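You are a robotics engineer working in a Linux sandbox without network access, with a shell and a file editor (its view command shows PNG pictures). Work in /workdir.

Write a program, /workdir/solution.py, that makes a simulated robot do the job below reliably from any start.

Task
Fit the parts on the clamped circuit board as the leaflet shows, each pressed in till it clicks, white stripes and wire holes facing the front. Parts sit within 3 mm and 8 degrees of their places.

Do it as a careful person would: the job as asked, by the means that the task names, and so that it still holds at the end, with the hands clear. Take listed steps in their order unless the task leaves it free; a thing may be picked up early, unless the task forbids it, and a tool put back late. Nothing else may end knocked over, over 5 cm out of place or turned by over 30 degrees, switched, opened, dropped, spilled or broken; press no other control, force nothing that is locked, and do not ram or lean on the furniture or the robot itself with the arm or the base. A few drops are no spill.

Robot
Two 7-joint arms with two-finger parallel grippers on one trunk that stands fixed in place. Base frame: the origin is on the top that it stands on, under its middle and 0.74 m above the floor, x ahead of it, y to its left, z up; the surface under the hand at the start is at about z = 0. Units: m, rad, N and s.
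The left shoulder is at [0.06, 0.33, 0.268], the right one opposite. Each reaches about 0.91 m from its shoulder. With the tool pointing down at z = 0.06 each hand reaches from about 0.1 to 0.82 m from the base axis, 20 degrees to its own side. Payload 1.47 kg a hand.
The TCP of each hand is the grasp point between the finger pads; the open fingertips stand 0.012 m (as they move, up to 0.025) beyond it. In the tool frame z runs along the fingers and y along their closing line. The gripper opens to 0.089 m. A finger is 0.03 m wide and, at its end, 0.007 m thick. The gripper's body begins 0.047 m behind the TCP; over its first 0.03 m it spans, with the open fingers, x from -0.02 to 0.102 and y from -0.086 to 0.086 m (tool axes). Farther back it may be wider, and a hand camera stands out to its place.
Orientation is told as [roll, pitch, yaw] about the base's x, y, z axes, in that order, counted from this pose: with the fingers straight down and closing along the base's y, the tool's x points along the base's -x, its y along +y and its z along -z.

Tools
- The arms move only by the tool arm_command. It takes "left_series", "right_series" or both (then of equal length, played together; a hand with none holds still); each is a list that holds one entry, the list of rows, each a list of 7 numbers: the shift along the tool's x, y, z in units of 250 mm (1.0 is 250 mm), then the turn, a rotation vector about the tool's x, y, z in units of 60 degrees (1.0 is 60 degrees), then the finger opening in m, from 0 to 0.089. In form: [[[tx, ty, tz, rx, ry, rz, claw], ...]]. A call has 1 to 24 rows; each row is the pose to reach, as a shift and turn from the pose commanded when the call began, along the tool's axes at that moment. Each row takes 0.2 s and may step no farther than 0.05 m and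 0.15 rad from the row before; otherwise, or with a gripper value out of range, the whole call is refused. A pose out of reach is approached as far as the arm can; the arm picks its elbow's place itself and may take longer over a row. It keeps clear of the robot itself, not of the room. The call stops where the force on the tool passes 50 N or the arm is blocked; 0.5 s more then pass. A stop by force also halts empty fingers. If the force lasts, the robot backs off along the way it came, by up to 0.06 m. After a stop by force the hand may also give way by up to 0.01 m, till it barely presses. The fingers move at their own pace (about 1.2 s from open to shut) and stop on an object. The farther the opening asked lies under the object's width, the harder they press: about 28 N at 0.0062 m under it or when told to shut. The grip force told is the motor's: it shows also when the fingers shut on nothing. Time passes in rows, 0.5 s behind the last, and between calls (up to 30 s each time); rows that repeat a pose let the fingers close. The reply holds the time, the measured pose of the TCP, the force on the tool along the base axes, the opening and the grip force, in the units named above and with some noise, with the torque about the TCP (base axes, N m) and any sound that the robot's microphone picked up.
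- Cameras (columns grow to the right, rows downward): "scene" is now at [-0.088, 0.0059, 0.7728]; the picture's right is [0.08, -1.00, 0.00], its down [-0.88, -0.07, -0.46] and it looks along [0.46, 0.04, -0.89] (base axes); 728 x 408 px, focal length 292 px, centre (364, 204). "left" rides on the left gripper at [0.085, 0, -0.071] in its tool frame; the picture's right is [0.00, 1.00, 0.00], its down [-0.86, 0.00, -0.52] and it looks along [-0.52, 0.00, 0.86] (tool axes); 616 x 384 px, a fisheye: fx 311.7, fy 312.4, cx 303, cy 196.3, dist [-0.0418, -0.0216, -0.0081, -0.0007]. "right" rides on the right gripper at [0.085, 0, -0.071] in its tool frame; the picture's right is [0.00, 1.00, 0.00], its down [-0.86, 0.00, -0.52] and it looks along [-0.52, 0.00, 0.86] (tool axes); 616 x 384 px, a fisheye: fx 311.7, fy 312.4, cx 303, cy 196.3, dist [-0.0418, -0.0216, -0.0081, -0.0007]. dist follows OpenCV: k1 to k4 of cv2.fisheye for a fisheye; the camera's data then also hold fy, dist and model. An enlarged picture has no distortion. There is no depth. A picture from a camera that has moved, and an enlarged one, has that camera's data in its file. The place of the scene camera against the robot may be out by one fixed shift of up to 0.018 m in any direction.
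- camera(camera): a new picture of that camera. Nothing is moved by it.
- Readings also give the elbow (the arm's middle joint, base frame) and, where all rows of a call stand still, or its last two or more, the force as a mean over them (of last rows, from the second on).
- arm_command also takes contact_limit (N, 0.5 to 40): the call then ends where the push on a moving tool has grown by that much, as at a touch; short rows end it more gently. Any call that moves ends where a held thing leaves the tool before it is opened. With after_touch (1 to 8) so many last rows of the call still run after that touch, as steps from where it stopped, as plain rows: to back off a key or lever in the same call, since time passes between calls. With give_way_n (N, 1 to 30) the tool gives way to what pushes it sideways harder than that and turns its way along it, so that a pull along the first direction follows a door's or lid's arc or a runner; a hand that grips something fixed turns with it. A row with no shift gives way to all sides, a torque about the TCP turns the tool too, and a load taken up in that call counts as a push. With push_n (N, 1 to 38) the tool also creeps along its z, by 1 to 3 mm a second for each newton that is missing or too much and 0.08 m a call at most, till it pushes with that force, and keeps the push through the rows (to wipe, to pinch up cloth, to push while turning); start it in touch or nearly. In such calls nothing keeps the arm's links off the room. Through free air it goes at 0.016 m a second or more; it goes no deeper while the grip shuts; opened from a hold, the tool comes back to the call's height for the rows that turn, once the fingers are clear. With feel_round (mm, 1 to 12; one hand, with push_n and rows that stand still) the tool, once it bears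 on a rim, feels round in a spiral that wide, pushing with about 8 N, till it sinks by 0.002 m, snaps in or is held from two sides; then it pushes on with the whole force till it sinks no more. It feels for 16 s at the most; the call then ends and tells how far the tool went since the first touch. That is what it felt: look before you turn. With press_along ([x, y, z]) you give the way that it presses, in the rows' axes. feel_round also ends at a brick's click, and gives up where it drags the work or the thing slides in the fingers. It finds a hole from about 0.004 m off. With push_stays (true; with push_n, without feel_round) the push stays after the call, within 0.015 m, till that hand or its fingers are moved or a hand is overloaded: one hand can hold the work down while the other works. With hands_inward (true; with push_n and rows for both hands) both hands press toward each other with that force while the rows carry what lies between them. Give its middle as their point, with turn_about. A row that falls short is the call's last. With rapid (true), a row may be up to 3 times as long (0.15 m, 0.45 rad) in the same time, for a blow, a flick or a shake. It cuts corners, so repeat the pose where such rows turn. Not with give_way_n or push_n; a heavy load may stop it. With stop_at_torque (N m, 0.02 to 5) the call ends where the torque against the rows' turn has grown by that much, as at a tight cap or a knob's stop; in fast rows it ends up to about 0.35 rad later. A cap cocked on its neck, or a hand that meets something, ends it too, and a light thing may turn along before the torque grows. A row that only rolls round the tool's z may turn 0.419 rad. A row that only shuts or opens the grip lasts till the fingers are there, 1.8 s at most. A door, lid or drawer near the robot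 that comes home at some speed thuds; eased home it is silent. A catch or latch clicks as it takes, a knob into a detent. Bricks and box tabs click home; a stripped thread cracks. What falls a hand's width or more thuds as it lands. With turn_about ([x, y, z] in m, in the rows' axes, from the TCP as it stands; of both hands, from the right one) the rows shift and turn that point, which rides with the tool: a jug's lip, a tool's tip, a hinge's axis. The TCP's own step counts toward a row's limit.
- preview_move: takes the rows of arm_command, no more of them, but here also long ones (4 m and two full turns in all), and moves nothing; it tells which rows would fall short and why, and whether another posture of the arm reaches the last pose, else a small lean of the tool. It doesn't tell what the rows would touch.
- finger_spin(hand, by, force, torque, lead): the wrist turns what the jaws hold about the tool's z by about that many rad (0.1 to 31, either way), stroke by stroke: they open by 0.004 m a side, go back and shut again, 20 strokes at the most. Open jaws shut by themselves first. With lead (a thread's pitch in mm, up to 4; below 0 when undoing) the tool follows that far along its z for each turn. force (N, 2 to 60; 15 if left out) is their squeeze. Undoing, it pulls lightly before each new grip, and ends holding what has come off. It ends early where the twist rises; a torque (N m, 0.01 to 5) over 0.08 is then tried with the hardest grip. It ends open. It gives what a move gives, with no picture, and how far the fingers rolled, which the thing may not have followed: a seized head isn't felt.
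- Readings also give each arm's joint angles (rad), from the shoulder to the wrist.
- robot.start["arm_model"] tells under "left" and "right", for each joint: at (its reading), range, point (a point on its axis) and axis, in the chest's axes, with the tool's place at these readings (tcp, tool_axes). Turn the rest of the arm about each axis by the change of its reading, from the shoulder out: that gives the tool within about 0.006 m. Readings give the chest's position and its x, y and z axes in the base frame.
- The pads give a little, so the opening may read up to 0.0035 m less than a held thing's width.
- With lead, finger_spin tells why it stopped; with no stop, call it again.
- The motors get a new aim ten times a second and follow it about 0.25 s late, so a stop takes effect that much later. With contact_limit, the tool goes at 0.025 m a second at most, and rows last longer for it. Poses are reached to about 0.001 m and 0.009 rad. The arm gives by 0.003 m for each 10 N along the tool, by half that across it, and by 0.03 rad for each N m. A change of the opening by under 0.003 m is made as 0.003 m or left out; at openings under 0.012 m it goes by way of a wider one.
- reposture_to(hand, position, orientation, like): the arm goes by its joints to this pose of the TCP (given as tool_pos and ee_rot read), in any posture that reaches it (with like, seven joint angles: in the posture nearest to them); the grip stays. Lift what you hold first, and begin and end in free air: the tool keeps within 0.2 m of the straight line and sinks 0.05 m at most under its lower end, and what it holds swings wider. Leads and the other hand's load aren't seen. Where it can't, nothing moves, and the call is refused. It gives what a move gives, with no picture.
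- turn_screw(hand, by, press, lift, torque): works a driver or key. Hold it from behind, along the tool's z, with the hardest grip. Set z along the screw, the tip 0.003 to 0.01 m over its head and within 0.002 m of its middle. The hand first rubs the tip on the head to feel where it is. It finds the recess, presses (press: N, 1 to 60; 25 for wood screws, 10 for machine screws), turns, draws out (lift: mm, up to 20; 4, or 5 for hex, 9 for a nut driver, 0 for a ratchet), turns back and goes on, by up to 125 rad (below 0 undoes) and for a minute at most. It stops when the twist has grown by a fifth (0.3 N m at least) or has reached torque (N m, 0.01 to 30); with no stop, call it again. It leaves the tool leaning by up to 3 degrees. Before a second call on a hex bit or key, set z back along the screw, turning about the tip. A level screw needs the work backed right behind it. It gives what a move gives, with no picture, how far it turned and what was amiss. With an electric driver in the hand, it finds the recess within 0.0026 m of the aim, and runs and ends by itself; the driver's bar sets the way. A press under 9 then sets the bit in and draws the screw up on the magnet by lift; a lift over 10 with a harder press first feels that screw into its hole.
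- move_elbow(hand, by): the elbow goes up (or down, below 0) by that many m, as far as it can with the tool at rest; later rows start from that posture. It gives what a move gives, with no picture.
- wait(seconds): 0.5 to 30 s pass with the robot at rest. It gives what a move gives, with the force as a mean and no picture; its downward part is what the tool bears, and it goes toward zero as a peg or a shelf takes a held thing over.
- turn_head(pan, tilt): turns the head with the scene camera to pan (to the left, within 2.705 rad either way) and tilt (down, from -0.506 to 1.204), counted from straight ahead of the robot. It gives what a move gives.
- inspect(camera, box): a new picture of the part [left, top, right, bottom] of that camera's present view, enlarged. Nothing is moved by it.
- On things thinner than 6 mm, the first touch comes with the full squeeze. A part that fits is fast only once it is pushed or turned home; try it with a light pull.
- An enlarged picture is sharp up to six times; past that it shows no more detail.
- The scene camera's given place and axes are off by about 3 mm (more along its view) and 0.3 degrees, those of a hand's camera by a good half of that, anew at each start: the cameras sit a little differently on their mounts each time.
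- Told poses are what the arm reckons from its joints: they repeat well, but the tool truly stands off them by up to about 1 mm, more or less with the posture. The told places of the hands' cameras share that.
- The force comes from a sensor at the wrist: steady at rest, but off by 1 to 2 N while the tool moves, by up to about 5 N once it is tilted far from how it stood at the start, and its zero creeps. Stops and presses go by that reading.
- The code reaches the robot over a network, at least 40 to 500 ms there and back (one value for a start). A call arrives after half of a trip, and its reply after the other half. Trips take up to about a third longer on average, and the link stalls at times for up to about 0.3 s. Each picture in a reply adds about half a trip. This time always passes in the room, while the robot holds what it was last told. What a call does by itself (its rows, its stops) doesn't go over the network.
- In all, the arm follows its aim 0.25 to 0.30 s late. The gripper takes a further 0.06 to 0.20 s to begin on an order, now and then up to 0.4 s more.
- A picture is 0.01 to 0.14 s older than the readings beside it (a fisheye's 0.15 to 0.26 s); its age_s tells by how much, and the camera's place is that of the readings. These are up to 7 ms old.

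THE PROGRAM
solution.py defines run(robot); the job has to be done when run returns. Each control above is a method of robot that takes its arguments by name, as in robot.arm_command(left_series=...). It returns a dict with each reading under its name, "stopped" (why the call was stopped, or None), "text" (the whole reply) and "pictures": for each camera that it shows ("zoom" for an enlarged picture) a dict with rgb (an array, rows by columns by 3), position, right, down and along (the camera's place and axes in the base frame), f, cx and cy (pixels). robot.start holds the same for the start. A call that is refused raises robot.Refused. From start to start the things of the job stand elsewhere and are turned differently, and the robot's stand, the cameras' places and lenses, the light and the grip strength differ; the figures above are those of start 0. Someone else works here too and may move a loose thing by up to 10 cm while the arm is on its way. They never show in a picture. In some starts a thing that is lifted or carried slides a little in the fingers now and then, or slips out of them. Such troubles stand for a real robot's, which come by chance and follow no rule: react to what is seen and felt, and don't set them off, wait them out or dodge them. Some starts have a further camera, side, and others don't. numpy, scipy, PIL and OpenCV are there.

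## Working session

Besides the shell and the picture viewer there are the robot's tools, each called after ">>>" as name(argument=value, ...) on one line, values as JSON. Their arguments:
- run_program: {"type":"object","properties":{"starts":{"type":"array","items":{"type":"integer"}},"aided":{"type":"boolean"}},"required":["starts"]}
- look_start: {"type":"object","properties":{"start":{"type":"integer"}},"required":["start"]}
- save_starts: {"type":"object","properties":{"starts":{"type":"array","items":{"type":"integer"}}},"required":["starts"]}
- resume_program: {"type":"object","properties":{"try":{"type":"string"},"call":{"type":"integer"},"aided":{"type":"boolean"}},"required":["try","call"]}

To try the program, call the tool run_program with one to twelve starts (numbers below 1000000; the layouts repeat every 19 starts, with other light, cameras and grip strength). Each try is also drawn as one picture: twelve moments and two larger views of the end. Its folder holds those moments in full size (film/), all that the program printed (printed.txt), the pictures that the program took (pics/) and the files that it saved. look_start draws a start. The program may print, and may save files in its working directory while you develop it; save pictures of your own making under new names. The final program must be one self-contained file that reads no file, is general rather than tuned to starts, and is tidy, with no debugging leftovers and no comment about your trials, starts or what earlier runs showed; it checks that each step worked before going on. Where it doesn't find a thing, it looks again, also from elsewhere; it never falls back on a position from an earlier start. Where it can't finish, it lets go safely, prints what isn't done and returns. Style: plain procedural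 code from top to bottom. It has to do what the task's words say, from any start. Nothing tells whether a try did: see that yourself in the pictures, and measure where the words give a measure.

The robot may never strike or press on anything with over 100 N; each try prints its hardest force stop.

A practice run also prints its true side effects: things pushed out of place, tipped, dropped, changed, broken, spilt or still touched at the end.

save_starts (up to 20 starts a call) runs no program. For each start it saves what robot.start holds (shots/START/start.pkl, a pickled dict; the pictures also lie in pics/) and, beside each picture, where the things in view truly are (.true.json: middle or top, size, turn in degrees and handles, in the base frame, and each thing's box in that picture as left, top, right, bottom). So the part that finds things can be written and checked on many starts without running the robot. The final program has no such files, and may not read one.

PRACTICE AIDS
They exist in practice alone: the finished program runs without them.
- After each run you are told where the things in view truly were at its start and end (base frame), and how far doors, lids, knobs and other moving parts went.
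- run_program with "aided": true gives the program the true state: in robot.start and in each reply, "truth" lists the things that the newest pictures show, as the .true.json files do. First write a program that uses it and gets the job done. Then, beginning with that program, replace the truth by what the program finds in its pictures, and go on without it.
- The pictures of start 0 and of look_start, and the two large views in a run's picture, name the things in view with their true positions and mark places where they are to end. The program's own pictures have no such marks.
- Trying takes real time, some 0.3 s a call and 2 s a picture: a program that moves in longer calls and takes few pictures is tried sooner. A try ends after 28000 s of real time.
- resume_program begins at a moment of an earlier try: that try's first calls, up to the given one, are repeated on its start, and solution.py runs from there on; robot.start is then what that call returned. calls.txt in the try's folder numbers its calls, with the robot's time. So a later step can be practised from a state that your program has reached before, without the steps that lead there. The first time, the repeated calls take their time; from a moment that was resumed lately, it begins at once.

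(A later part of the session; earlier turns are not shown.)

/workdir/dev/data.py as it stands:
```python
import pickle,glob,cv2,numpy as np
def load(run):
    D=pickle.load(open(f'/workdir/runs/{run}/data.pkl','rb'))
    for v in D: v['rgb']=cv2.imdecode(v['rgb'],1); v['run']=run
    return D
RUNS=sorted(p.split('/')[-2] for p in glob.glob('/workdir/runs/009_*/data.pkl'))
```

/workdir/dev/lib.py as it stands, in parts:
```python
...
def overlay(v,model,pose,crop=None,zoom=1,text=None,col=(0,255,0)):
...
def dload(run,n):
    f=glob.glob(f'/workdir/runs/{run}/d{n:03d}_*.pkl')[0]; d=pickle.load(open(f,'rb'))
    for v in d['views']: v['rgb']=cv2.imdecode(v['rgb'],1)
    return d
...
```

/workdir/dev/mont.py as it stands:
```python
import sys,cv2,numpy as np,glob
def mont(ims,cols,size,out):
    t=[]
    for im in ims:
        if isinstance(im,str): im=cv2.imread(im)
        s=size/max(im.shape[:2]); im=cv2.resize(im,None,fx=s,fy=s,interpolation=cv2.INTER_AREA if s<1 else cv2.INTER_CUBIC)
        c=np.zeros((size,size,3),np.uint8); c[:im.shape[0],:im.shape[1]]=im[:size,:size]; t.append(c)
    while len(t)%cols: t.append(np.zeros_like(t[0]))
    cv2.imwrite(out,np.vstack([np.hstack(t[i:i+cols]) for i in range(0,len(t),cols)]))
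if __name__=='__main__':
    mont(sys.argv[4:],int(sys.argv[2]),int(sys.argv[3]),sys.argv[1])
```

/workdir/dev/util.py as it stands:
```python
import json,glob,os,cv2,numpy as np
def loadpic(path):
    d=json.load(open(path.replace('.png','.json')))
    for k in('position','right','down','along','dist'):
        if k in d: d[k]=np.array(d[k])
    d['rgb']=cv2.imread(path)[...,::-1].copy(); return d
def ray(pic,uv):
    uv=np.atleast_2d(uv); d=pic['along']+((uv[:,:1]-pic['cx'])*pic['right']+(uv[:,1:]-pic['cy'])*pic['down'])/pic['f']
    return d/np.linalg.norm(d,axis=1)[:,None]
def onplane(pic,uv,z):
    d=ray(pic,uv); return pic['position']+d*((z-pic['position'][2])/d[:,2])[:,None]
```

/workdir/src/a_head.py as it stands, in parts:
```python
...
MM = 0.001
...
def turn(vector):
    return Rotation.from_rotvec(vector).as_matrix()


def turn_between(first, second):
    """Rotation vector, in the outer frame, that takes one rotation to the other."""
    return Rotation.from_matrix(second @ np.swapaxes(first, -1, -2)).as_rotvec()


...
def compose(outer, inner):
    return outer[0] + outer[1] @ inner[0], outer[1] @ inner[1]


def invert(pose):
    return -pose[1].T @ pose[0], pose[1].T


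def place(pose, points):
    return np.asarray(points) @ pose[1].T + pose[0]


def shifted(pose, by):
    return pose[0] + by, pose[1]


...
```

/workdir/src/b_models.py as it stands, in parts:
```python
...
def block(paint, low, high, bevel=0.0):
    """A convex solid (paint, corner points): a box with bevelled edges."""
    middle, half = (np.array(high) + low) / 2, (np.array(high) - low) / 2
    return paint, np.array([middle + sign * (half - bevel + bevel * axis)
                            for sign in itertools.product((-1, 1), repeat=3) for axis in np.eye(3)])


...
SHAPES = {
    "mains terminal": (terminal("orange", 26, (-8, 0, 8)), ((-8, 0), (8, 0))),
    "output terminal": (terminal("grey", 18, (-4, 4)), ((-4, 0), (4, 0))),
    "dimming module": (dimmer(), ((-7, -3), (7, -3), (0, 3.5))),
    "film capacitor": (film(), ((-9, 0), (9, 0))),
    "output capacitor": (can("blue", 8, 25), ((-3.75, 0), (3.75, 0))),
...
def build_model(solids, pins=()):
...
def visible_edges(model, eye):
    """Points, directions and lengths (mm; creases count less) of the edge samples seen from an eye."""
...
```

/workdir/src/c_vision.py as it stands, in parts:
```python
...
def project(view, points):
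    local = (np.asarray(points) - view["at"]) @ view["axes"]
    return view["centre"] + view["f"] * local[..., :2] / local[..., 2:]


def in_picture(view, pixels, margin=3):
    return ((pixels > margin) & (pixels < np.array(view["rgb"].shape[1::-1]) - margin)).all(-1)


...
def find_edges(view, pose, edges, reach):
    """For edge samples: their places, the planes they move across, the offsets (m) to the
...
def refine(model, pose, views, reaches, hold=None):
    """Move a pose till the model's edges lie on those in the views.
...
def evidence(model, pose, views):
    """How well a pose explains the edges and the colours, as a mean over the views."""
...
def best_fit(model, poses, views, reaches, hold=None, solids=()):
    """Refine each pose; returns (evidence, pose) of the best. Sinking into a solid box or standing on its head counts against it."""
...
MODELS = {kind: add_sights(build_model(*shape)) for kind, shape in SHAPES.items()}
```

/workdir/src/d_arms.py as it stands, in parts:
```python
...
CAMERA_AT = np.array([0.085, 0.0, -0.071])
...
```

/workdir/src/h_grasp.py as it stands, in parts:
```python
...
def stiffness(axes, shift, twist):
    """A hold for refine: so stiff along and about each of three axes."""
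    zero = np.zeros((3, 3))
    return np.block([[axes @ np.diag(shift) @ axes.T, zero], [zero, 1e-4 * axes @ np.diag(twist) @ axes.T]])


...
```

```bash
cd /workdir && cat > dev/hops.py <<'EOF'
import re,sys,glob
import numpy as np
num=lambda s:np.array(s.split(),float)
for run in sorted(glob.glob(f'/workdir/runs/{sys.argv[1]}')):
    hops=[];cur=None;kind=None
    for l in open(run+'/log.txt'):
        w=l.split()
        if len(w)<2: continue
        if w[1]=='depth': kind=' '.join(w[2:-1]); d=float(w[-1])
        if w[1]=='hop': cur=dict(kind=kind,d=d,h=w[2],steps=[],n=w[0],felt=''); hops.append(cur)
        elif w[1]=='felt': cur['felt']=re.findall(r'\[(.*?)\]',l)[-1]
        elif w[1]=='step' and cur:
            a,o,f=[num(s) for s in re.findall(r'\[(.*?)\]',l)]; cur['steps'].append((o,f,w[-1]=='True'))
        else: cur=None
    for h in hops:
        s=h['steps']; ok=s and s[-1][2]
        if len(sys.argv)>2 or not ok or any(o[2]>5 and f[2]>8 for o,f,_ in s):
            print(run[-2:],h['n'],h['kind'][:12],'h'+h['h'],f"d{h['d']:+.1f}",h['felt'],'OK' if ok else '--',' '.join(f"{o[2]:.1f}/{f[2]:.0f}" for o,f,_ in s if f[2]>1.4))
EOF
python dev/hops.py '038*'
```

```text
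58 510 output capac h0 d-1.5  OK 7.2/3 7.0/6 6.1/7 5.6/9 5.5/11 5.4/15 5.4/18 5.3/19 -0.6/12
58 880 transistor c h0 d+0.7  -- 6.4/3 6.4/6 6.4/11 6.0/13 5.6/16 5.5/18 4.1/19 3.9/24 2.5/24 1.1/24 -2.0/23 -3.5/23
58 942 transformer h0 d+0.8  -- 6.1/3 6.0/5 6.0/9 6.0/12 6.0/14 5.7/17 5.0/18 4.9/20 4.8/22 4.7/26 4.6/29 2.0/27 1.5/28 -0.9/28 -1.8/28 -3.2/29
58 976 transformer h2 d-3.3 -0.7 -0.3  6.1 -- 5.9/3 5.9/7 5.9/9 6.0/11 5.9/15 5.9/17 6.0/19
58 1001 transformer h3 d-3.2  0.1 -0.   6.  -- 5.9/3 5.9/6 5.9/9 5.9/11 5.9/14 5.9/16 5.9/20
58 1046 transformer h0 d+0.7  -- 11.3/4 11.3/7 11.3/10 11.3/12 11.1/15 10.5/16 10.4/18
60 497 ring choke h0 d-0.8  -- 10.6/2 10.6/8 10.6/10 10.6/14 10.5/19
60 612 transformer h0 d+0.3  -- 5.8/2 5.8/8 5.8/12 5.7/16 5.7/17 5.3/20 5.1/25 5.1/28 3.2/29 1.7/28 0.6/28 -2.2/28 -3.2/29
60 700 bulk capacit h0 d-0.5  OK 7.0/2 6.4/4 5.3/5 5.1/9 4.3/12 2.4/12 0.0/12
60 760 bulk capacit h0 d-1.6  OK 6.4/4 5.5/5 5.3/9 4.9/12 3.6/11 0.3/9
61 519 output capac h0 d-1.5  OK 7.2/3 6.5/6 5.8/6 5.3/9 5.3/12 5.1/15 4.3/16 2.4/16 -0.5/13
61 608 output capac h0 d+0.5  OK 7.4/5 7.4/8 6.2/9 5.2/12 4.8/16 4.8/19 4.8/22 2.5/18 -1.1/17
62 652 output capac h0 d-2.5  OK 7.5/2 7.5/4 6.2/6 5.5/9 5.5/12 5.5/16 4.6/17 -0.0/11
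62 1117 bulk capacit h0 d-0.3  OK 7.8/2 6.2/4 5.7/6 5.4/11 5.4/14 2.7/12 0.3/10
63 395 output capac h0 d-1.3  OK 7.3/8 6.7/10 5.7/11 5.4/14 5.2/18 5.2/21 5.1/22 2.1/20 -0.7/19
63 491 output capac h0 d-0.3  OK 7.0/4 6.0/5 5.2/5 5.2/10 5.2/13 5.2/15 5.0/18 4.9/22 4.8/22 -0.9/15
63 654 ring choke h2 d+0.3 -0.9 -0.7  0.2 -- 
64 383 output capac h0 d+0.5  OK 6.9/4 5.4/5 5.2/8 5.1/12 4.7/14 2.9/13 0.1/11
64 464 ring choke h0 d-1.8  -- 6.0/4 6.0/6 6.0/10 6.0/13 5.6/16 5.6/20
64 542 transistor c h0 d-1.1  -- 6.0/3 6.0/7 6.0/11 6.0/14 5.8/17
64 599 transformer h0 d+0.1  -- 6.4/3 6.4/7 6.4/11 6.3/14 6.0/17 5.5/17 5.3/22 5.3/25 5.0/29 3.7/28 1.6/27 0.3/28 -3.4/26
64 683 transformer h0 d+0.0  -- 6.4/2 6.4/5 6.4/9 6.3/12 6.4/14 6.3/17
64 756 transformer h0 d+0.2  -- 6.4/3 6.4/6 6.4/9 6.4/11 6.1/14 6.0/15 5.3/18 4.9/21 4.8/24 4.8/26 4.7/27 3.6/29 1.7/28 0.1/29 -5.5/25
64 788 transformer h2 d-0.9 -2.5  0.2  4.9 -- 4.7/3 4.7/6 4.7/9 4.7/10 4.7/13 4.8/15 4.7/18 4.8/21 4.7/24 4.7/27 4.8/29 4.8/32
64 814 transformer h3 d-1.9 -10.4   0.4   8.2 -- 8.2/4 8.2/7 8.2/9 8.2/12 8.0/14 7.1/16 6.8/18
66 345 output capac h0 d+0.9  OK 7.3/2 7.3/4 6.9/6 5.5/7 5.5/9 5.5/12 5.4/14 5.0/17 2.8/16 -0.2/14
66 405 output capac h0 d+0.9  OK 7.6/2 7.4/3 6.0/4 5.7/5 5.7/9 5.4/11 5.2/14 -0.0/9
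66 581 transformer h0 d+1.5  -- 6.0/3 6.0/5 5.8/9 5.5/12 5.2/16 4.6/19 4.6/21 4.5/25 4.4/29 3.5/30 1.6/29 -0.3/29 -2.3/29 -4.1/29
66 613 transformer h2 d-3.3 0.3 0.5 6.  -- 5.9/5 5.7/9 5.8/12 5.7/14 5.8/18
66 635 transformer h3 d-2.9 -0.5 -0.1  5.9 -- 6.0/2 5.9/7 5.9/11 5.9/17 5.9/20
66 685 transformer h0 d-3.8  OK 5.8/3 5.3/5 5.4/7 5.3/10 5.2/13 5.1/15 5.1/18 3.9/19
67 455 output capac h0 d+0.2  OK 7.6/5 6.6/6 5.5/8 5.5/13 5.4/15 5.1/19 4.4/22 -0.5/13
67 911 bulk capacit h0 d-2.1  OK 6.5/4 5.5/4 5.3/8 5.1/11 4.5/16 0.4/8
69 366 film capacit h0 d-2.5  OK 7.5/2 6.4/4 5.7/8 5.0/11 3.6/10 0.5/7
69 416 output capac h0 d+0.4  OK 6.5/4 5.7/5 5.7/8 5.5/10 3.8/11 0.3/8
69 471 output capac h0 d+0.9  OK 7.5/4 7.3/6 7.2/8 7.2/12 7.0/14 5.7/16 5.2/20 5.2/21 3.8/22 -2.0/14
69 725 bulk capacit h0 d-0.9  OK 7.5/3 7.4/6 6.6/8 5.4/8 5.4/12 5.4/13 5.3/16 5.3/19 4.9/21 -0.1/15
69 788 bulk capacit h0 d-1.8  OK 7.5/3 6.5/5 5.5/7 5.4/8 5.4/12 4.8/14 3.5/14 -0.2/13
70 703 bulk capacit h0 d-1.1  -- 7.3/2 6.4/5 5.5/7 5.5/10 5.4/14 5.4/18 5.3/21 5.2/24 5.0/26 4.2/29 3.1/29 1.7/31
70 724 bulk capacit htips d-1.1  -- 
73 452 output capac h0 d-3.6  OK 6.6/5 5.8/6 5.6/8 5.5/12 5.5/15 5.4/17 5.1/19 5.0/21 4.4/24 -1.6/15
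73 657 ring choke h0 d-2.6  -- 7.8/2 7.8/5 7.8/9 7.8/13 7.6/16 7.3/20
73 757 transistor c h0 d-1.2  -- 5.9/2 5.9/6 5.9/9 5.9/14 5.9/17 5.7/19
73 813 transformer h0 d+0.5  -- 6.0/3 6.0/8 6.0/12 6.0/15 5.5/18 5.3/19 5.0/22 5.1/26 5.0/30
73 889 transformer h0 d+0.2  -- 6.0/6 6.0/9 6.0/13 6.0/16 5.7/18
75 328 output capac h0 d-0.7  OK 6.6/3 5.7/4 5.7/6 5.7/9 5.6/10 5.5/14 5.3/15 5.2/19 4.9/21 4.8/23 4.2/24 -2.5/16
75 530 transistor c h0 d-1.0  -- 6.0/2 6.0/5 6.0/6 6.0/12 6.0/13 6.0/16 5.9/19
75 608 transformer h0 d+0.4  -- 6.3/3 6.4/6 6.3/11 6.3/14 6.1/17 5.7/19
75 684 transformer h0 d+0.9  -- 6.1/2 6.1/4 6.0/7 6.0/10 6.0/13 6.0/15 5.9/18
75 722 transformer h3 d-4.0 0.1 0.6 6.3 OK 6.0/2 5.6/4 5.5/9 5.5/11 5.5/14 5.3/16 4.8/18 3.5/17
75 836 bulk capacit h0 d-1.1  OK 6.8/3 5.7/4 5.4/8 5.4/11 5.4/13 5.3/17 5.1/20 0.0/14
```

```bash
cd /workdir && export OMP_NUM_THREADS=1 OPENBLAS_NUM_THREADS=1; cd dev; python offs.py '03[4-8]*' "transformer,transistor cooler,ring choke"; cd ..; for r in 58:942 60:612 64:599 66:581 73:813 75:608; do s=${r%:*}; n=${r#*:}; awk -v n=$n '$1<=n && $1>n-25' runs/038_start$s/log.txt | grep -E "in hand|aim|depth" | cut -c1-150; echo; done; cat dev/lib.py
```

```text
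935 in hand d075 right 133.0 [-0.9 -0.   0.3] [ 0.1 -2.1 -0.1]
935 aim 3 [-0.44  -0.369  0.   ]
940 depth transformer 0.8027072940037846

605 in hand d049 right 159.0 [-2.1 -0.1  1.1] [-0.  -1.9 -0. ]
605 aim 3 [ 0.043  0.75  -0.   ]
610 depth transformer 0.33891959819335427

592 in hand d046 right 159.0 [-1.   0.   0.9] [-0.  -1.4  0. ]
592 aim 3 [-0.987 -0.215 -0.   ]
597 depth transformer 0.12363767728960744

575 in hand d044 right 141.0 [-0.8 -0.   0.1] [-0.1 -2.   0. ]
575 aim 3 [-0.84   0.471  0.   ]
579 depth transformer 1.485796972832581

806 in hand d068 right 150.0 [-0.9  0.   0.5] [ 0.1 -1.3 -0.1]
806 aim 3 [-1.255 -0.361 -0.001]
811 depth transformer 0.47807616927673763

601 in hand d048 right 155.0 [-0.9  0.2  0.6] [ 0.1 -1.8 -0.1]
601 aim 4 [-0.571 -0.561 -0.   ]
606 depth transformer 0.40988061931456454

import sys,time,pickle,glob
sys.path.insert(0,'/workdir/dev')
for _f in sorted(glob.glob('/workdir/src/[a-y]*.py')): exec(compile(open(_f).read(),_f,'exec'))
from data import *
from mont import mont
np.set_printoptions(precision=3,suppress=True,linewidth=200)
def debug(*a,**k): pass
def kind_of(t): return t['name'].replace('power ','')
def overlay(v,model,pose,crop=None,zoom=1,text=None,col=(0,255,0)):
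    im=np.clip((v['rgb'][...,::-1]/255.)**0.8*255,0,255).astype(np.uint8)
    im=cv2.resize(im,None,fx=zoom,fy=zoom,interpolation=cv2.INTER_CUBIC)
    p,d,w=visible_edges(model,place(invert(pose),v['at']))
    for q in project(v,place(pose,p)): cv2.circle(im,tuple((((q+.5)*zoom-.5)*16).astype(int).tolist()),16,col,-1,cv2.LINE_AA,4)
    if crop:
        c=project(v,place(pose,model['middle']))*zoom; h=int(crop*MM*v['f']/np.linalg.norm(pose[0]-v['at'])*zoom)
        im=cv2.getRectSubPix(im,(2*h,2*h),(float(round(c[0])),float(round(c[1]))))
    if text: cv2.putText(im,text,(4,int(im.shape[0]*.09)),0,im.shape[0]/400,(0,255,255),max(1,im.shape[0]//200))
    return im
def groups(runs=None):
    G={}
    for r in runs or RUNS:
        for v in load(r):
            if v['tag']=='part': G.setdefault((r,v['truth']['name'],tuple(v['truth']['centre'])),[]).append(v)
    return list(G.values())
from util import loadpic
def picview(path):
    p=loadpic(path); v=as_view({'mount':{'x':np.zeros(3)}},'x',p); v['path']=path; return v
def dload(run,n):
    f=glob.glob(f'/workdir/runs/{run}/d{n:03d}_*.pkl')[0]; d=pickle.load(open(f,'rb'))
    for v in d['views']: v['rgb']=cv2.imdecode(v['rgb'],1)
    return d
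def C(run,n):
    cell = pickle.load(open(f'/workdir/runs/{run}/cell{n}.pkl', 'rb')); cell["failed"] = {hand: [] for hand in HANDS}; cell['shyness']=0; cell.setdefault('blocks',cell['low'][5:]); return cellTraceback (most recent call last):
  File "/workdir/dev/offs.py", line 7, in <module>
    for l in open(run+'/log.txt'):
             ~~~~^^^^^^^^^^^^^^^^
FileNotFoundError: [Errno 2] No such file or directory: '/workdir/runs/036_start53/log.txt'
```

```bash
cd /workdir && export OMP_NUM_THREADS=1 OPENBLAS_NUM_THREADS=1; cd dev; python offs.py '038*' "transformer,transistor cooler,ring choke"; cat > t1.py <<'EOF'
from lib import *
ims=[]
for run,n in (('038_start58',75),('038_start60',49),('038_start64',46)):
    D=dload(run,n); v=D['views'][0]; print(D.keys())
    m=MODELS['transformer']; pose=D['pose'] if 'pose' in D else D['fitted']
    im=overlay(v,m,pose,None,1)
    ims.append(im); print(im.shape)
cv2.imwrite('../pics/m.png',np.hstack([cv2.resize(i,(660,660)) for i in ims]))
EOF
python t1.py
```

```text
ring choke
    58l x+1 i22 n3 aim-0.0 d-0.3 h0 off(+0.0,+0.0) F(+0.1,+0.1)
    60r x-1 i17 n4 aim+0.6 d-0.3 h2 off(-4.0,+0.0) F(-1.7,-1.9)
    62r x-1 i22 n4 aim-0.2 d+1.3 h0 off(-0.0,-0.1) F(+0.4,+1.3)
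    64l x-1 i25 n4 aim+0.0 d-0.5 h2 off(+2.1,+0.1) F(-1.2,+1.0)
    66l x-1 i22 n4 aim+0.9 d+2.7 h0 off(+0.4,+0.2) F(+2.0,+0.8)
    67r x-1 i13 n6 aim+0.5 d+0.9 h0 off(-0.9,-0.4) F(+0.6,+0.9)
    69l x-1 i26 n3 aim-0.4 d+0.2 h2 off(+0.4,-0.3) F(-2.3,+0.9)
    70r x-1 i23 n4 aim+0.5 d+0.9 h0 off(-0.3,+0.1) F(-2.3,-0.8)
    73l x-1 i32 n4 aim-0.9 d-3.8 h3 off(+1.6,+0.1) F(-1.5,+1.3)
    75l x-1 i32 n6 aim-0.9 d-3.8 h0 off(-0.8,-0.3) F(-1.6,-1.3)
transformer
    58r x+1 i146 n3 aim-0.7 d+0.7 h2 off(-2.5,+0.4) F(-0.8,-1.0)
    60r x-1 i159 n4 aim+0.2 d-0.2 h2 off(+2.3,-0.1) F(-1.2,-0.4)
    62r x-1 i173 n3 aim-0.7 d+0.6 h0 off(-0.5,+1.1) F(-0.4,+3.0)
    63r x+1 i165 n3 aim-0.5 d+0.6 h0 off(-0.4,+1.2) F(+0.4,+2.7)
    64l x+1 i171 n1 aim-0.4 d+0.1 h0 off(-0.1,-1.1) F(-0.3,-1.9)
    66l x+1 i141 n3 aim-0.0 d-3.8 h0 off(+1.2,+0.0) F(+0.4,+0.8)
    67r x+1 i163 n1 aim+0.1 d+0.4 h0 off(+0.1,-1.0) F(+0.3,-2.5)
    69r x-1 i174 n1 aim+0.0 d+0.6 h0 off(-0.1,-1.3) F(-1.3,-4.0)
    70r x-1 i180 n2 aim+0.2 d+0.2 h0 off(-0.7,+1.2) F(+0.0,+3.4)
    73r x+1 i155 n3 aim-1.3 d-0.2 h3 off(-1.9,+0.3) F(-0.9,-1.2)
    75l x+1 i159 n3 aim-2.0 d-4.0 h3 off(+1.2,+0.3) F(+2.3,-1.7)
transistor cooler
    60l x-1 i12 n4 aim+0.7 d-1.4 h0 off(-0.2,+0.2) F(+0.8,-0.6)
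    62r x-1 i15 n6 aim-0.2 d-1.7 h0 off(-0.5,+0.4) F(-1.3,+1.7)
    63l x-1 i8 n7 aim-0.3 d-0.0 h0 off(-1.0,+0.4) F(+0.2,-0.2)
    64r x-1 i17 n7 aim-0.2 d-0.5 h2 off(-2.0,+0.4) F(-1.6,-1.5)
    66r x-1 i16 n6 aim+0.4 d-1.9 h0 off(+0.1,+0.2) F(+1.1,+0.2)
    67r x-1 i32 n6 aim+0.5 d-1.0 h0 off(-0.8,-0.5) F(-1.3,+1.4)
    69l x-1 i34 n7 aim-0.5 d-0.8 h0 off(-0.8,-0.3) F(-1.7,+0.5)
    70r x-1 i16 n6 aim+0.2 d-1.9 h0 off(-0.0,-0.3) F(-0.2,-0.2)
    73l x-1 i9 n5 aim-1.3 d-0.5 h2 off(-1.2,-0.2) F(-1.3,+2.1)
    75l x-1 i12 n4 aim-0.8 d-0.4 h2 off(-2.1,+0.6) F(-1.2,+1.9)
dict_keys(['kind', 'start', 'pose', 'views'])
(616, 616, 3)
dict_keys(['kind', 'start', 'pose', 'views'])
(616, 616, 3)
dict_keys(['kind', 'start', 'pose', 'views'])
(616, 616, 3)
```

View /workdir/pics/m.png

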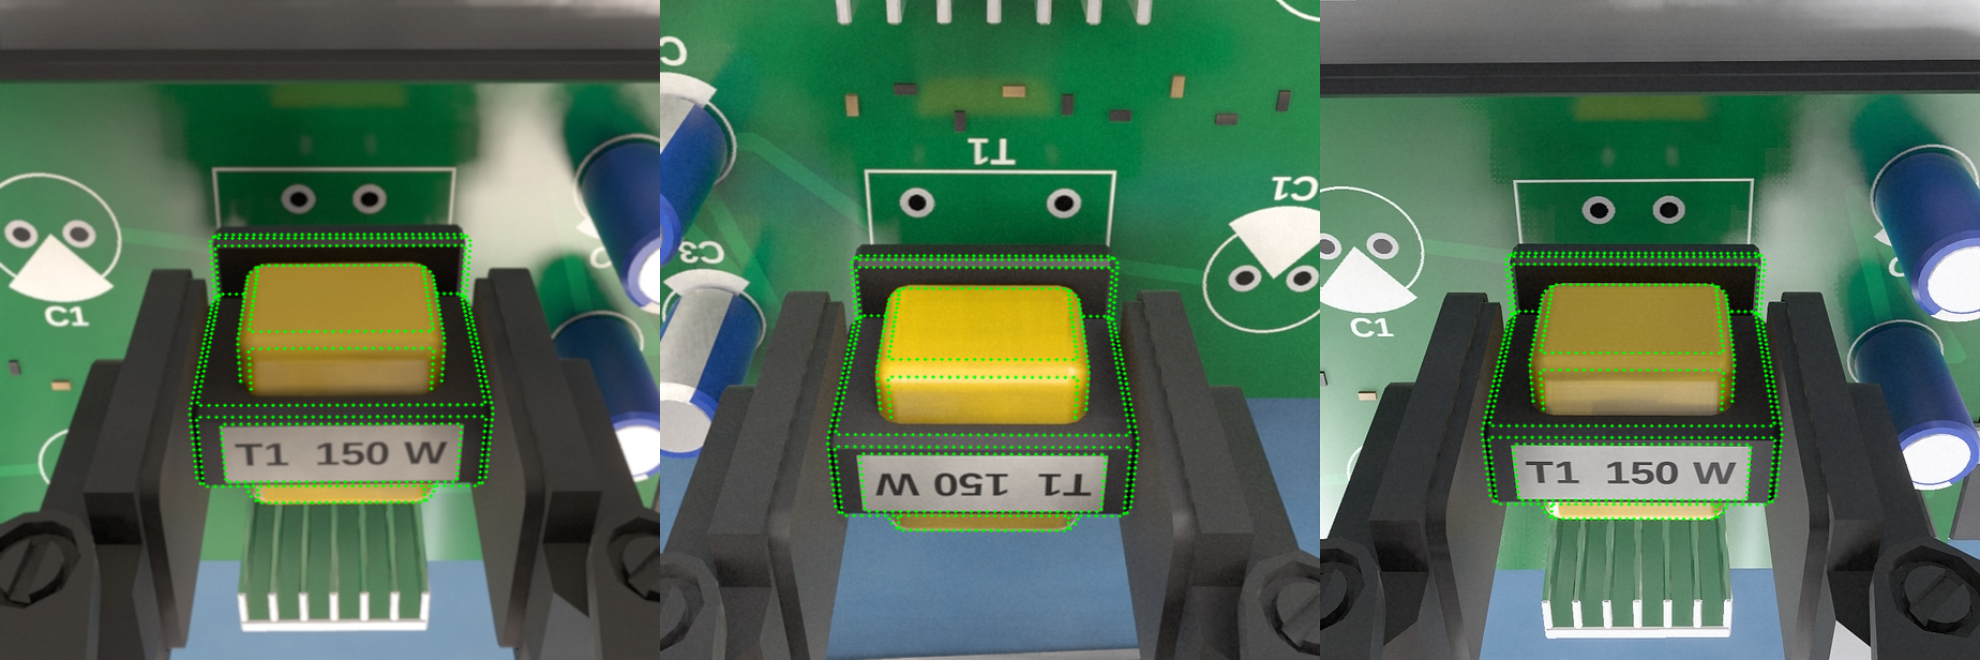

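```bash
cd /workdir && export OMP_NUM_THREADS=1 OPENBLAS_NUM_THREADS=1; grep -h -E "(examine|last look|in hand).*" runs/038_start{58,60,64,66}/log.txt | grep -n "" | head -0; cd dev; cat > t1.py <<'EOF'
from lib import *
import os
L=[]
for f in sorted(glob.glob('/workdir/runs/038_start*/d*.pkl')):
    d=pickle.load(open(f,'rb'))
    if d['kind']=='transformer' and d['pose'] is not None:
        L.append((f.split('/')[-2],int(os.path.basename(f)[1:4]),os.path.basename(f)[5:-4],len(d['views'])))
print(len(L)); print([l for l in L if l[2]!='inhand'][:40])
ims=[]
m=MODELS['transformer']
for run,n,tag,k in L:
    if tag!='inhand': continue
    D=dload(run,n); v=D['views'][0]
    ins=compose(invert(v['tool']),D['pose'])
    if abs(ins[1][2,2])<0.7 and len(ims)<6: ims.append(cv2.resize(overlay(v,m,D['pose'],28,2),(640,640))); print(run,n)
cv2.imwrite('../pics/m.png',np.vstack([np.hstack(ims[:3]),np.hstack(ims[3:6])]))
EOF
python t1.py
```

```text
95
[('038_start58', 73, 'examine', 2), ('038_start58', 74, 'lastlook', 1), ('038_start58', 80, 'examine', 2), ('038_start58', 81, 'lastlook', 1), ('038_start60', 47, 'examine', 2), ('038_start60', 48, 'lastlook', 1), ('038_start62', 91, 'examine', 2), ('038_start62', 92, 'lastlook', 1), ('038_start63', 57, 'examine', 2), ('038_start63', 58, 'lastlook', 1), ('038_start64', 44, 'examine', 2), ('038_start64', 45, 'lastlook', 1), ('038_start64', 51, 'examine', 2), ('038_start64', 52, 'lastlook', 1), ('038_start64', 57, 'examine', 2), ('038_start64', 58, 'lastlook', 1), ('038_start64', 63, 'examine', 2), ('038_start64', 64, 'lastlook', 1), ('038_start66', 42, 'examine', 2), ('038_start66', 43, 'lastlook', 1), ('038_start66', 49, 'examine', 2), ('038_start66', 50, 'lastlook', 1), ('038_start67', 61, 'examine', 2), ('038_start67', 62, 'lastlook',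 1), ('038_start69', 52, 'examine', 2), ('038_start69', 53, 'lastlook', 1), ('038_start70', 40, 'examine', 2), ('038_start70', 41, 'lastlook', 1), ('038_start70', 42, 'examine', 2), ('038_start70', 43, 'lastlook', 1), ('038_start70', 44, 'examine', 2), ('038_start70', 45, 'lastlook', 1), ('038_start73', 66, 'examine', 2), ('038_start73', 67, 'lastlook', 1), ('038_start73', 72, 'examine', 2), ('038_start73', 73, 'lastlook', 1), ('038_start75', 44, 'examine', 2), ('038_start75', 45, 'lastlook', 1), ('038_start75', 46, 'examine', 2), ('038_start75', 47, 'lastlook', 1)]Traceback (most recent call last):
  File "/workdir/dev/t1.py", line 16, in <module>
    cv2.imwrite('../pics/m.png',np.vstack([np.hstack(ims[:3]),np.hstack(ims[3:6])]))
                                           ~~~~~~~~~^^^^^^^^^
    return _nx.concatenate(arrs, 1, dtype=dtype, casting=casting)
           ~~~~~~~~~~~~~~~^^^^^^^^^^^^^^^^^^^^^^^^^^^^^^^^^^^^^^^
ValueError: need at least one array to concatenate
```

```bash
cd /workdir && export OMP_NUM_THREADS=1 OPENBLAS_NUM_THREADS=1; cd dev; cat > t1.py <<'EOF'
from lib import *
m=MODELS['transformer']
ims=[]
for run,n,k in (('038_start60',48,0),('038_start64',45,0),('038_start60',49,0),('038_start64',46,0),('038_start73',66,0),('038_start75',45,0)):
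    D=dload(run,n); v=D['views'][k]
    ims.append(cv2.resize(overlay(v,m,D['pose'],27,2),(640,640),interpolation=cv2.INTER_AREA))
cv2.imwrite('../pics/m.png',np.vstack([np.hstack(ims[:3]),np.hstack(ims[3:6])]))
EOF
python t1.py
```

```text
(no output)
```

View /workdir/pics/m.png

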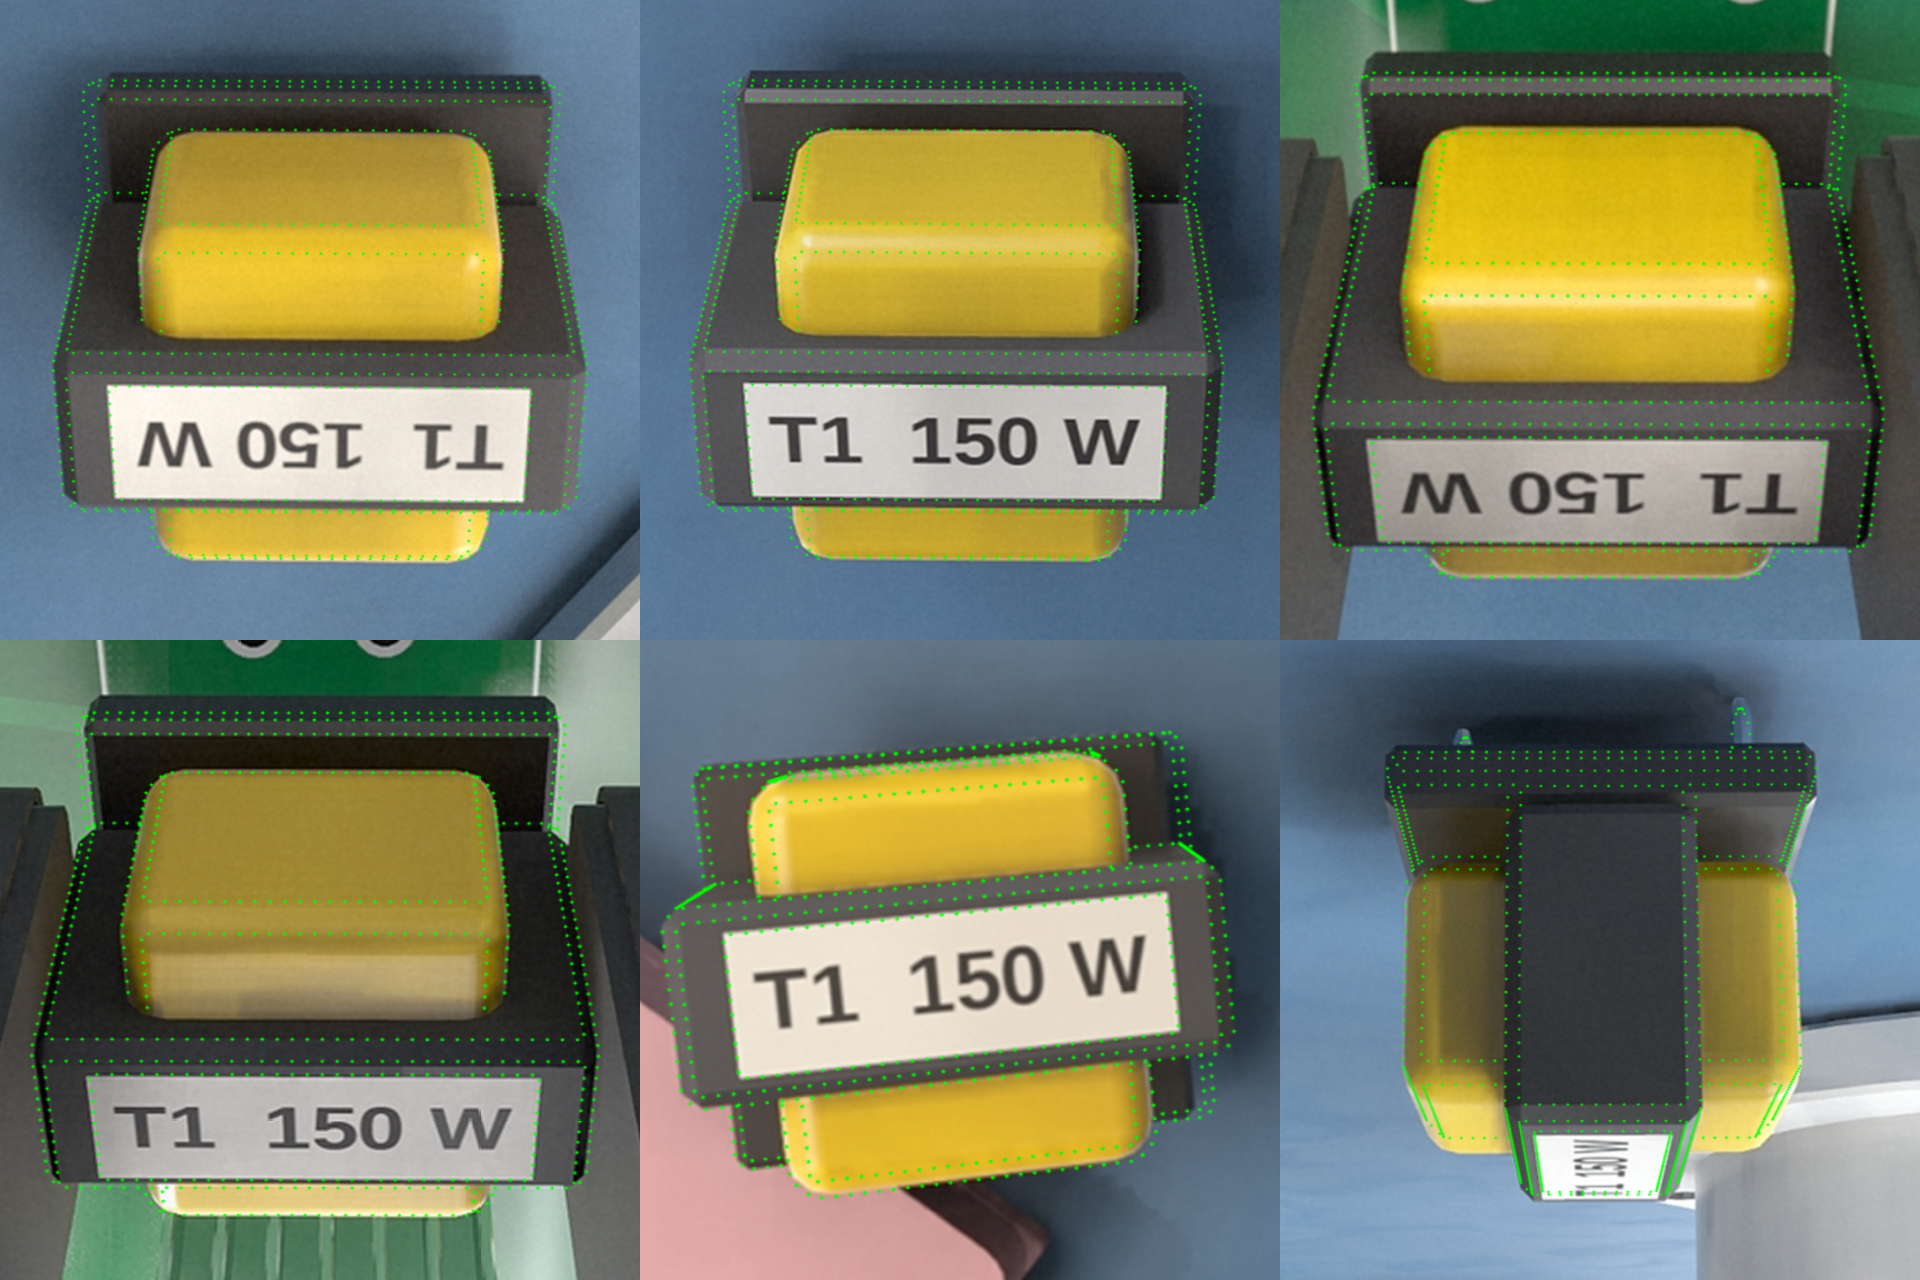

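```bash
cd /workdir/dev && export OMP_NUM_THREADS=1 OPENBLAS_NUM_THREADS=1; cat > dims.py <<'EOF'
from lib import *
import os
def samples(kind,tags,limit,pat='038_start*'):
    L=[]
    for f in sorted(glob.glob(f'/workdir/runs/{pat}/d*.pkl')):
        tag=os.path.basename(f)[5:-4]
        if tag not in tags: continue
        d=pickle.load(open(f,'rb'))
        if d['kind']==kind and d['pose'] is not None: L.append((f.split('/')[-2],int(os.path.basename(f)[1:4]),tag))
    L=L[::max(1,len(L)//limit)][:limit]
    return [dict(dload(r,n),name=(r,n,t)) for r,n,t in L]
def edge_score(m,pose,views):
    t=0
    for v in views:
        e=visible_edges(m,place(invert(pose),v['at'])); pts,_,off,s=find_edges(v,pose,e,0.45*MM)
        t+=(s-0.2)@(e[2]*in_picture(v,project(v,pts)))
    return t/len(views)
def total(shape,pins,p,S,keep=False):
    m=build_model(shape(p),pins); t=[]
    for D in S:
        pose=refine(m,D['pose'],D['views'],(0.8,0.45),stiffness(np.eye(3),(0.3,)*3,(3,)*3)); t.append(edge_score(m,pose,D['views']))
        if keep: D['pose']=pose
    return np.mean(t)
def descend(shape,pins,p,S,steps=(0.5,0.25),rounds=2):
    best=total(shape,pins,p,S,True); print('start',best)
    for step in steps:
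        for _ in range(rounds):
            moved=False
            for k in p:
                for sgn in (1,-1):
                    got=False
                    while True:
                        q=dict(p); q[k]+=sgn*step
                        try: t=total(shape,pins,q,S)
                        except Exception as e: break
                        if t>best+0.05: best,p,got,moved=t,q,True,True
                        else: break
                    if got: best=total(shape,pins,p,S,True); break
            print(step,round(best,1),p,flush=True)
            if not moved: break
    return p
EOF
cat > t1.py <<'EOF'
from dims import *
def shape(p):
    return [block("black", (-p['bx'], -p['by'], 0), (p['bx'], p['by'], p['bz']), p['bb']), block("black", (-p['cx'], -p['cy'], p['cz0']), (p['cx'], p['cy'], 28), p['cb']),
            block("yellow", (-p['yx'], -p['yy'], p['yz0']), (p['yx'], p['yy'], p['yz1']), p['yb']), block("white", (-15, -5, 27), (15, 5, 28.2))]
S=samples('transformer',('examine',),10)+samples('transformer',('lastlook',),10)+samples('transformer',('inhand',),6)
p=dict(bx=18,by=16,bz=4,bb=0.8,cx=19,cy=7,cz0=3,cb=1,yx=13,yy=15,yz0=6,yz1=24,yb=1.5)
t=time.time()
print(total(shape,SHAPES['transformer'][1],dict(p,bx=19,bz=2.6,cz0=2),S),time.time()-t)
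descend(shape,SHAPES['transformer'][1],p,S)
EOF
python t1.py
```

```text
146.5552993555062 0.8098363876342773
start 150.34241585611355
0.5 155.0 {'bx': 18, 'by': 15.5, 'bz': 4, 'bb': 0.8, 'cx': 19, 'cy': 7, 'cz0': 3, 'cb': 1, 'yx': 13, 'yy': 15, 'yz0': 5.5, 'yz1': 24, 'yb': 1.5}
0.5 155.0 {'bx': 18, 'by': 15.5, 'bz': 4, 'bb': 0.8, 'cx': 19, 'cy': 7, 'cz0': 3, 'cb': 1, 'yx': 13, 'yy': 15, 'yz0': 5.5, 'yz1': 24, 'yb': 1.5}
0.25 158.6 {'bx': 18, 'by': 15.75, 'bz': 4, 'bb': 0.8, 'cx': 19, 'cy': 7, 'cz0': 3, 'cb': 1.25, 'yx': 13, 'yy': 15, 'yz0': 5.5, 'yz1': 24, 'yb': 1.5}
0.25 159.2 {'bx': 18, 'by': 15.75, 'bz': 4.25, 'bb': 0.8, 'cx': 19, 'cy': 7, 'cz0': 3, 'cb': 1.25, 'yx': 13, 'yy': 15, 'yz0': 5.5, 'yz1': 24, 'yb': 1.5}
```

```bash
cd /workdir/dev && export OMP_NUM_THREADS=1 OPENBLAS_NUM_THREADS=1; cat > t1.py <<'EOF'
from dims import *
def shape(p):
    return [block("black", (-p['bx'], -p['by'], 0), (p['bx'], p['by'], p['bz']), p['bb']), block("black", (-p['cx'], -p['cy'], p['cz0']), (p['cx'], p['cy'], 28), p['cb']),
            block("yellow", (-p['yx'], -p['yy'], p['yz0']), (p['yx'], p['yy'], p['yz1']), p['yb']), block("white", (-15, -5, 27), (15, 5, 28.2))]
p=dict(bx=18,by=15.8,bz=4.1,bb=0.8,cx=19,cy=7,cz0=3,cb=1.2,yx=13,yy=15,yz0=5.5,yz1=24,yb=1.5)
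m=build_model(shape(p),SHAPES['transformer'][1])
ims=[]
for run,n in (('58',75),('60',49),('64',46),('66',44),('73',68),('75',48),('62',93),('63',59),('67',63),('69',54)):
    D=dload('038_start'+run,n); v=D['views'][0]; T=v['tool']
    hold=stiffness(T[1],(1.5,10,1.5),(300,3,300))
    sc,pose=best_fit(m,[D['start']],[v],(1.5,0.8,0.5),hold)
    a=compose(invert(T),D['pose']); b=compose(invert(T),pose); s=compose(invert(T),D['start'])
    ray=a[0]-CAMERA_AT; d=b[0]-a[0]; dd=d-ray*d[2]/ray[2]
    print(run,round(sc),'shift',d/MM,'at equal depth',dd/MM,'turn vs old',np.degrees(turn_between(a[1],b[1])),'vs start',np.degrees(turn_between(s[1],b[1])))
    ims.append(cv2.resize(overlay(v,m,pose,27,2),(500,500),interpolation=cv2.INTER_AREA))
cv2.imwrite('../pics/m.png',np.hstack(ims[:3]))
EOF
python t1.py
```

```text
58 157 shift [ 0.074 -0.044 -0.112] at equal depth [-0.019 -0.044  0.   ] turn vs old [ 0.049  0.173 -0.019] vs start [ 0.11  -1.969 -0.079]
60 151 shift [ 1.874 -0.003 -0.874] at equal depth [ 1.142 -0.004  0.   ] turn vs old [ 0.014  1.945 -0.011] vs start [-0.014  0.077 -0.024]
64 174 shift [ 0.08   0.021 -0.226] at equal depth [-0.107  0.021  0.   ] turn vs old [-0.016  0.128 -0.002] vs start [-0.065 -1.309  0.039]
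66 157 shift [ 0.044  0.035 -0.048] at equal depth [0.003 0.035 0.   ] turn vs old [-0.064  0.339  0.043] vs start [-0.158 -1.626  0.09 ]
73 170 shift [ 0.084 -0.047 -0.145] at equal depth [-0.038 -0.047  0.   ] turn vs old [ 0.061  0.129 -0.026] vs start [ 0.134 -1.22  -0.093]
75 175 shift [ 0.089 -0.024 -0.169] at equal depth [-0.052 -0.024  0.   ] turn vs old [ 0.013  0.175 -0.004] vs start [ 0.106 -1.597 -0.056]
62 154 shift [ 0.18   0.009 -0.172] at equal depth [ 0.047  0.009 -0.   ] turn vs old [-0.03  -0.036  0.03 ] vs start [ 0.088  0.071 -0.129]
63 158 shift [-0.991  0.021  0.164] at equal depth [-0.858  0.021  0.   ] turn vs old [-0.038 -1.091  0.   ] vs start [-0.083 -1.114  0.082]
67 149 shift [ 0.096  0.015 -0.142] at equal depth [-0.021  0.015  0.   ] turn vs old [-0.009 -0.11   0.025] vs start [ 0.051  0.384 -0.042]
69 149 shift [-0.287 -0.003 -0.118] at equal depth [-0.384 -0.003  0.   ] turn vs old [ 0.015 -0.539 -0.015] vs start [ 0.022 -0.052 -0.01 ]
```

View /workdir/pics/m.png

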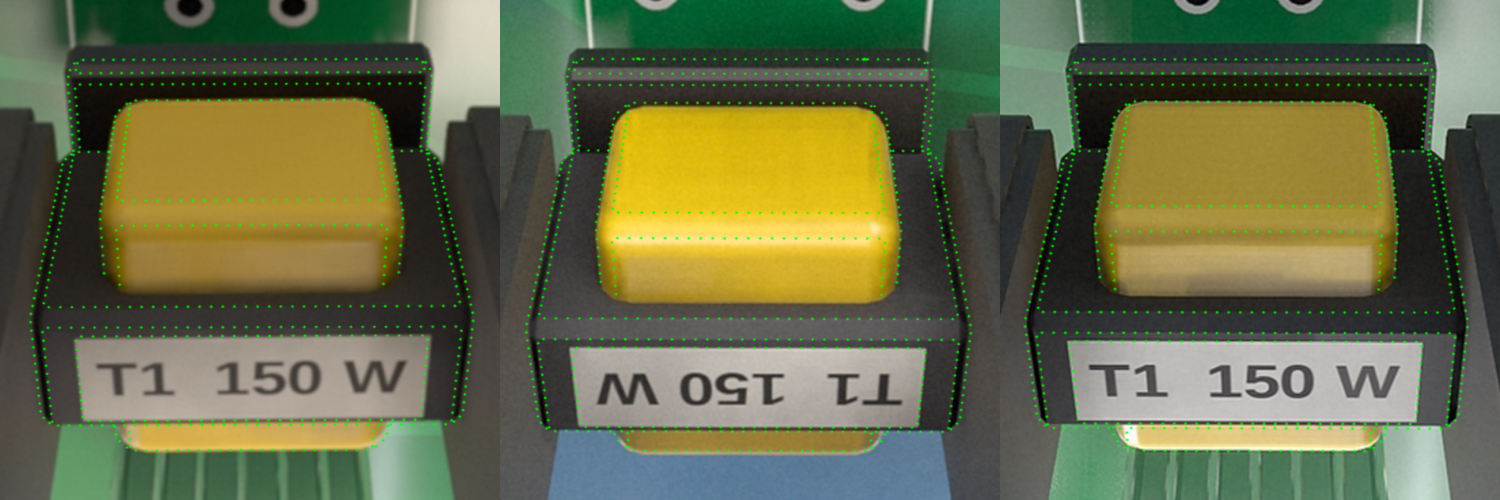

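```bash
cd /workdir/dev && export OMP_NUM_THREADS=1 OPENBLAS_NUM_THREADS=1; grep -h -A12 -i '"transformer' ../shots/0/*.true.json ../shots/0/pics/*.true.json 2>/dev/null | tr -d ' \n' | cut -c1-300; echo; cat > t1.py <<'EOF'
from dims import *
def shape(p):
    return [block("black", (-p['bx'], -p['by'], 0), (p['bx'], p['by'], p['bz']), p['bb']), block("black", (-p['cx'], -p['cy'], p['cz0']), (p['cx'], p['cy'], 28), p['cb']),
            block("yellow", (-p['yx'], -p['yy'], p['yz0']), (p['yx'], p['yy'], p['yz1']), p['yb']), block("white", (-15, -5, 27), (15, 5, 28.2))]
p=dict(bx=18,by=16,bz=4,bb=0.8,cx=19,cy=7,cz0=3,cb=1.2,yx=13,yy=15,yz0=5.5,yz1=24,yb=1.5)
m=build_model(shape(p),SHAPES['transformer'][1])
ims=[]
for run,n in (('58',75),('60',49),('64',46),('66',44),('73',68),('75',48),('62',93),('63',59),('67',63),('69',54)):
    D=dload('038_start'+run,n); v=D['views'][0]; T=v['tool']
    out=[]
    mid=place(D['start'],m['middle'])
    for ang in (-3,-2,-1,0,1,2,3):
        st=compose((mid,turn(np.radians(ang)*T[1][:,1])),shifted(D['start'],-mid))
        hold=stiffness(T[1],(0.5,10,0.5),(300,3000,300))
        sc,pose=best_fit(m,[st],[v],(1.5,0.8,0.5),hold)
        pose=refine(m,pose,[v],(0.5,0.4),stiffness(T[1],(0.5,10,0.5),(300,3,300))); sc=evidence(m,pose,[v])
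        a=compose(invert(T),D['pose']); b=compose(invert(T),pose); s=compose(invert(T),D['start'])
        out.append(f"{sc:.0f}@{np.degrees(turn_between(s[1],b[1]))[1]:+.1f}")
        if ang==1 and len(ims)<3: ims.append(cv2.resize(overlay(v,m,pose,27,2),(640,640),interpolation=cv2.INTER_AREA))
    print(run,out)
cv2.imwrite('../pics/m.png',np.hstack(ims[:3]))
EOF
python t1.py
```

```text
58 ['151@-2.4', '151@-2.1', '151@-1.8', '150@-1.4', '149@-1.0', '145@-0.4', '139@+0.6']
60 ['165@-1.8', '164@-1.5', '165@-0.6', '164@-0.3', '164@-0.1', '163@-0.0', '162@+0.1']
64 ['169@-1.8', '169@-1.5', '169@-1.3', '169@-1.1', '169@-1.0', '165@+0.4', '166@+0.5']
66 ['150@-2.2', '151@-1.9', '151@-1.7', '150@-1.3', '149@-0.9', '142@-0.1', '137@+0.6']
73 ['161@-2.0', '163@-1.4', '163@-1.3', '163@-0.9', '162@-0.7', '161@-0.6', '160@-0.1']
75 ['168@-2.0', '168@-1.8', '168@-1.7', '167@-1.5', '167@-1.3', '161@-0.2', '160@+0.1']
62 ['158@-1.4', '159@-1.3', '158@-1.2', '156@-0.4', '156@-0.3', '146@+2.6', '146@+2.9']
63 ['163@-1.6', '163@-1.5', '163@-1.4', '162@-0.7', '162@-0.6', '149@+3.0', '150@+3.5']
67 ['149@-0.8', '150@-0.5', '154@-0.0', '154@+0.2', '153@+0.4', '150@+0.7', '143@+2.2']
69 ['155@-1.3', '156@-1.2', '155@-0.7', '160@+0.0', '160@+0.1', '154@+3.2', '154@+3.8']
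```

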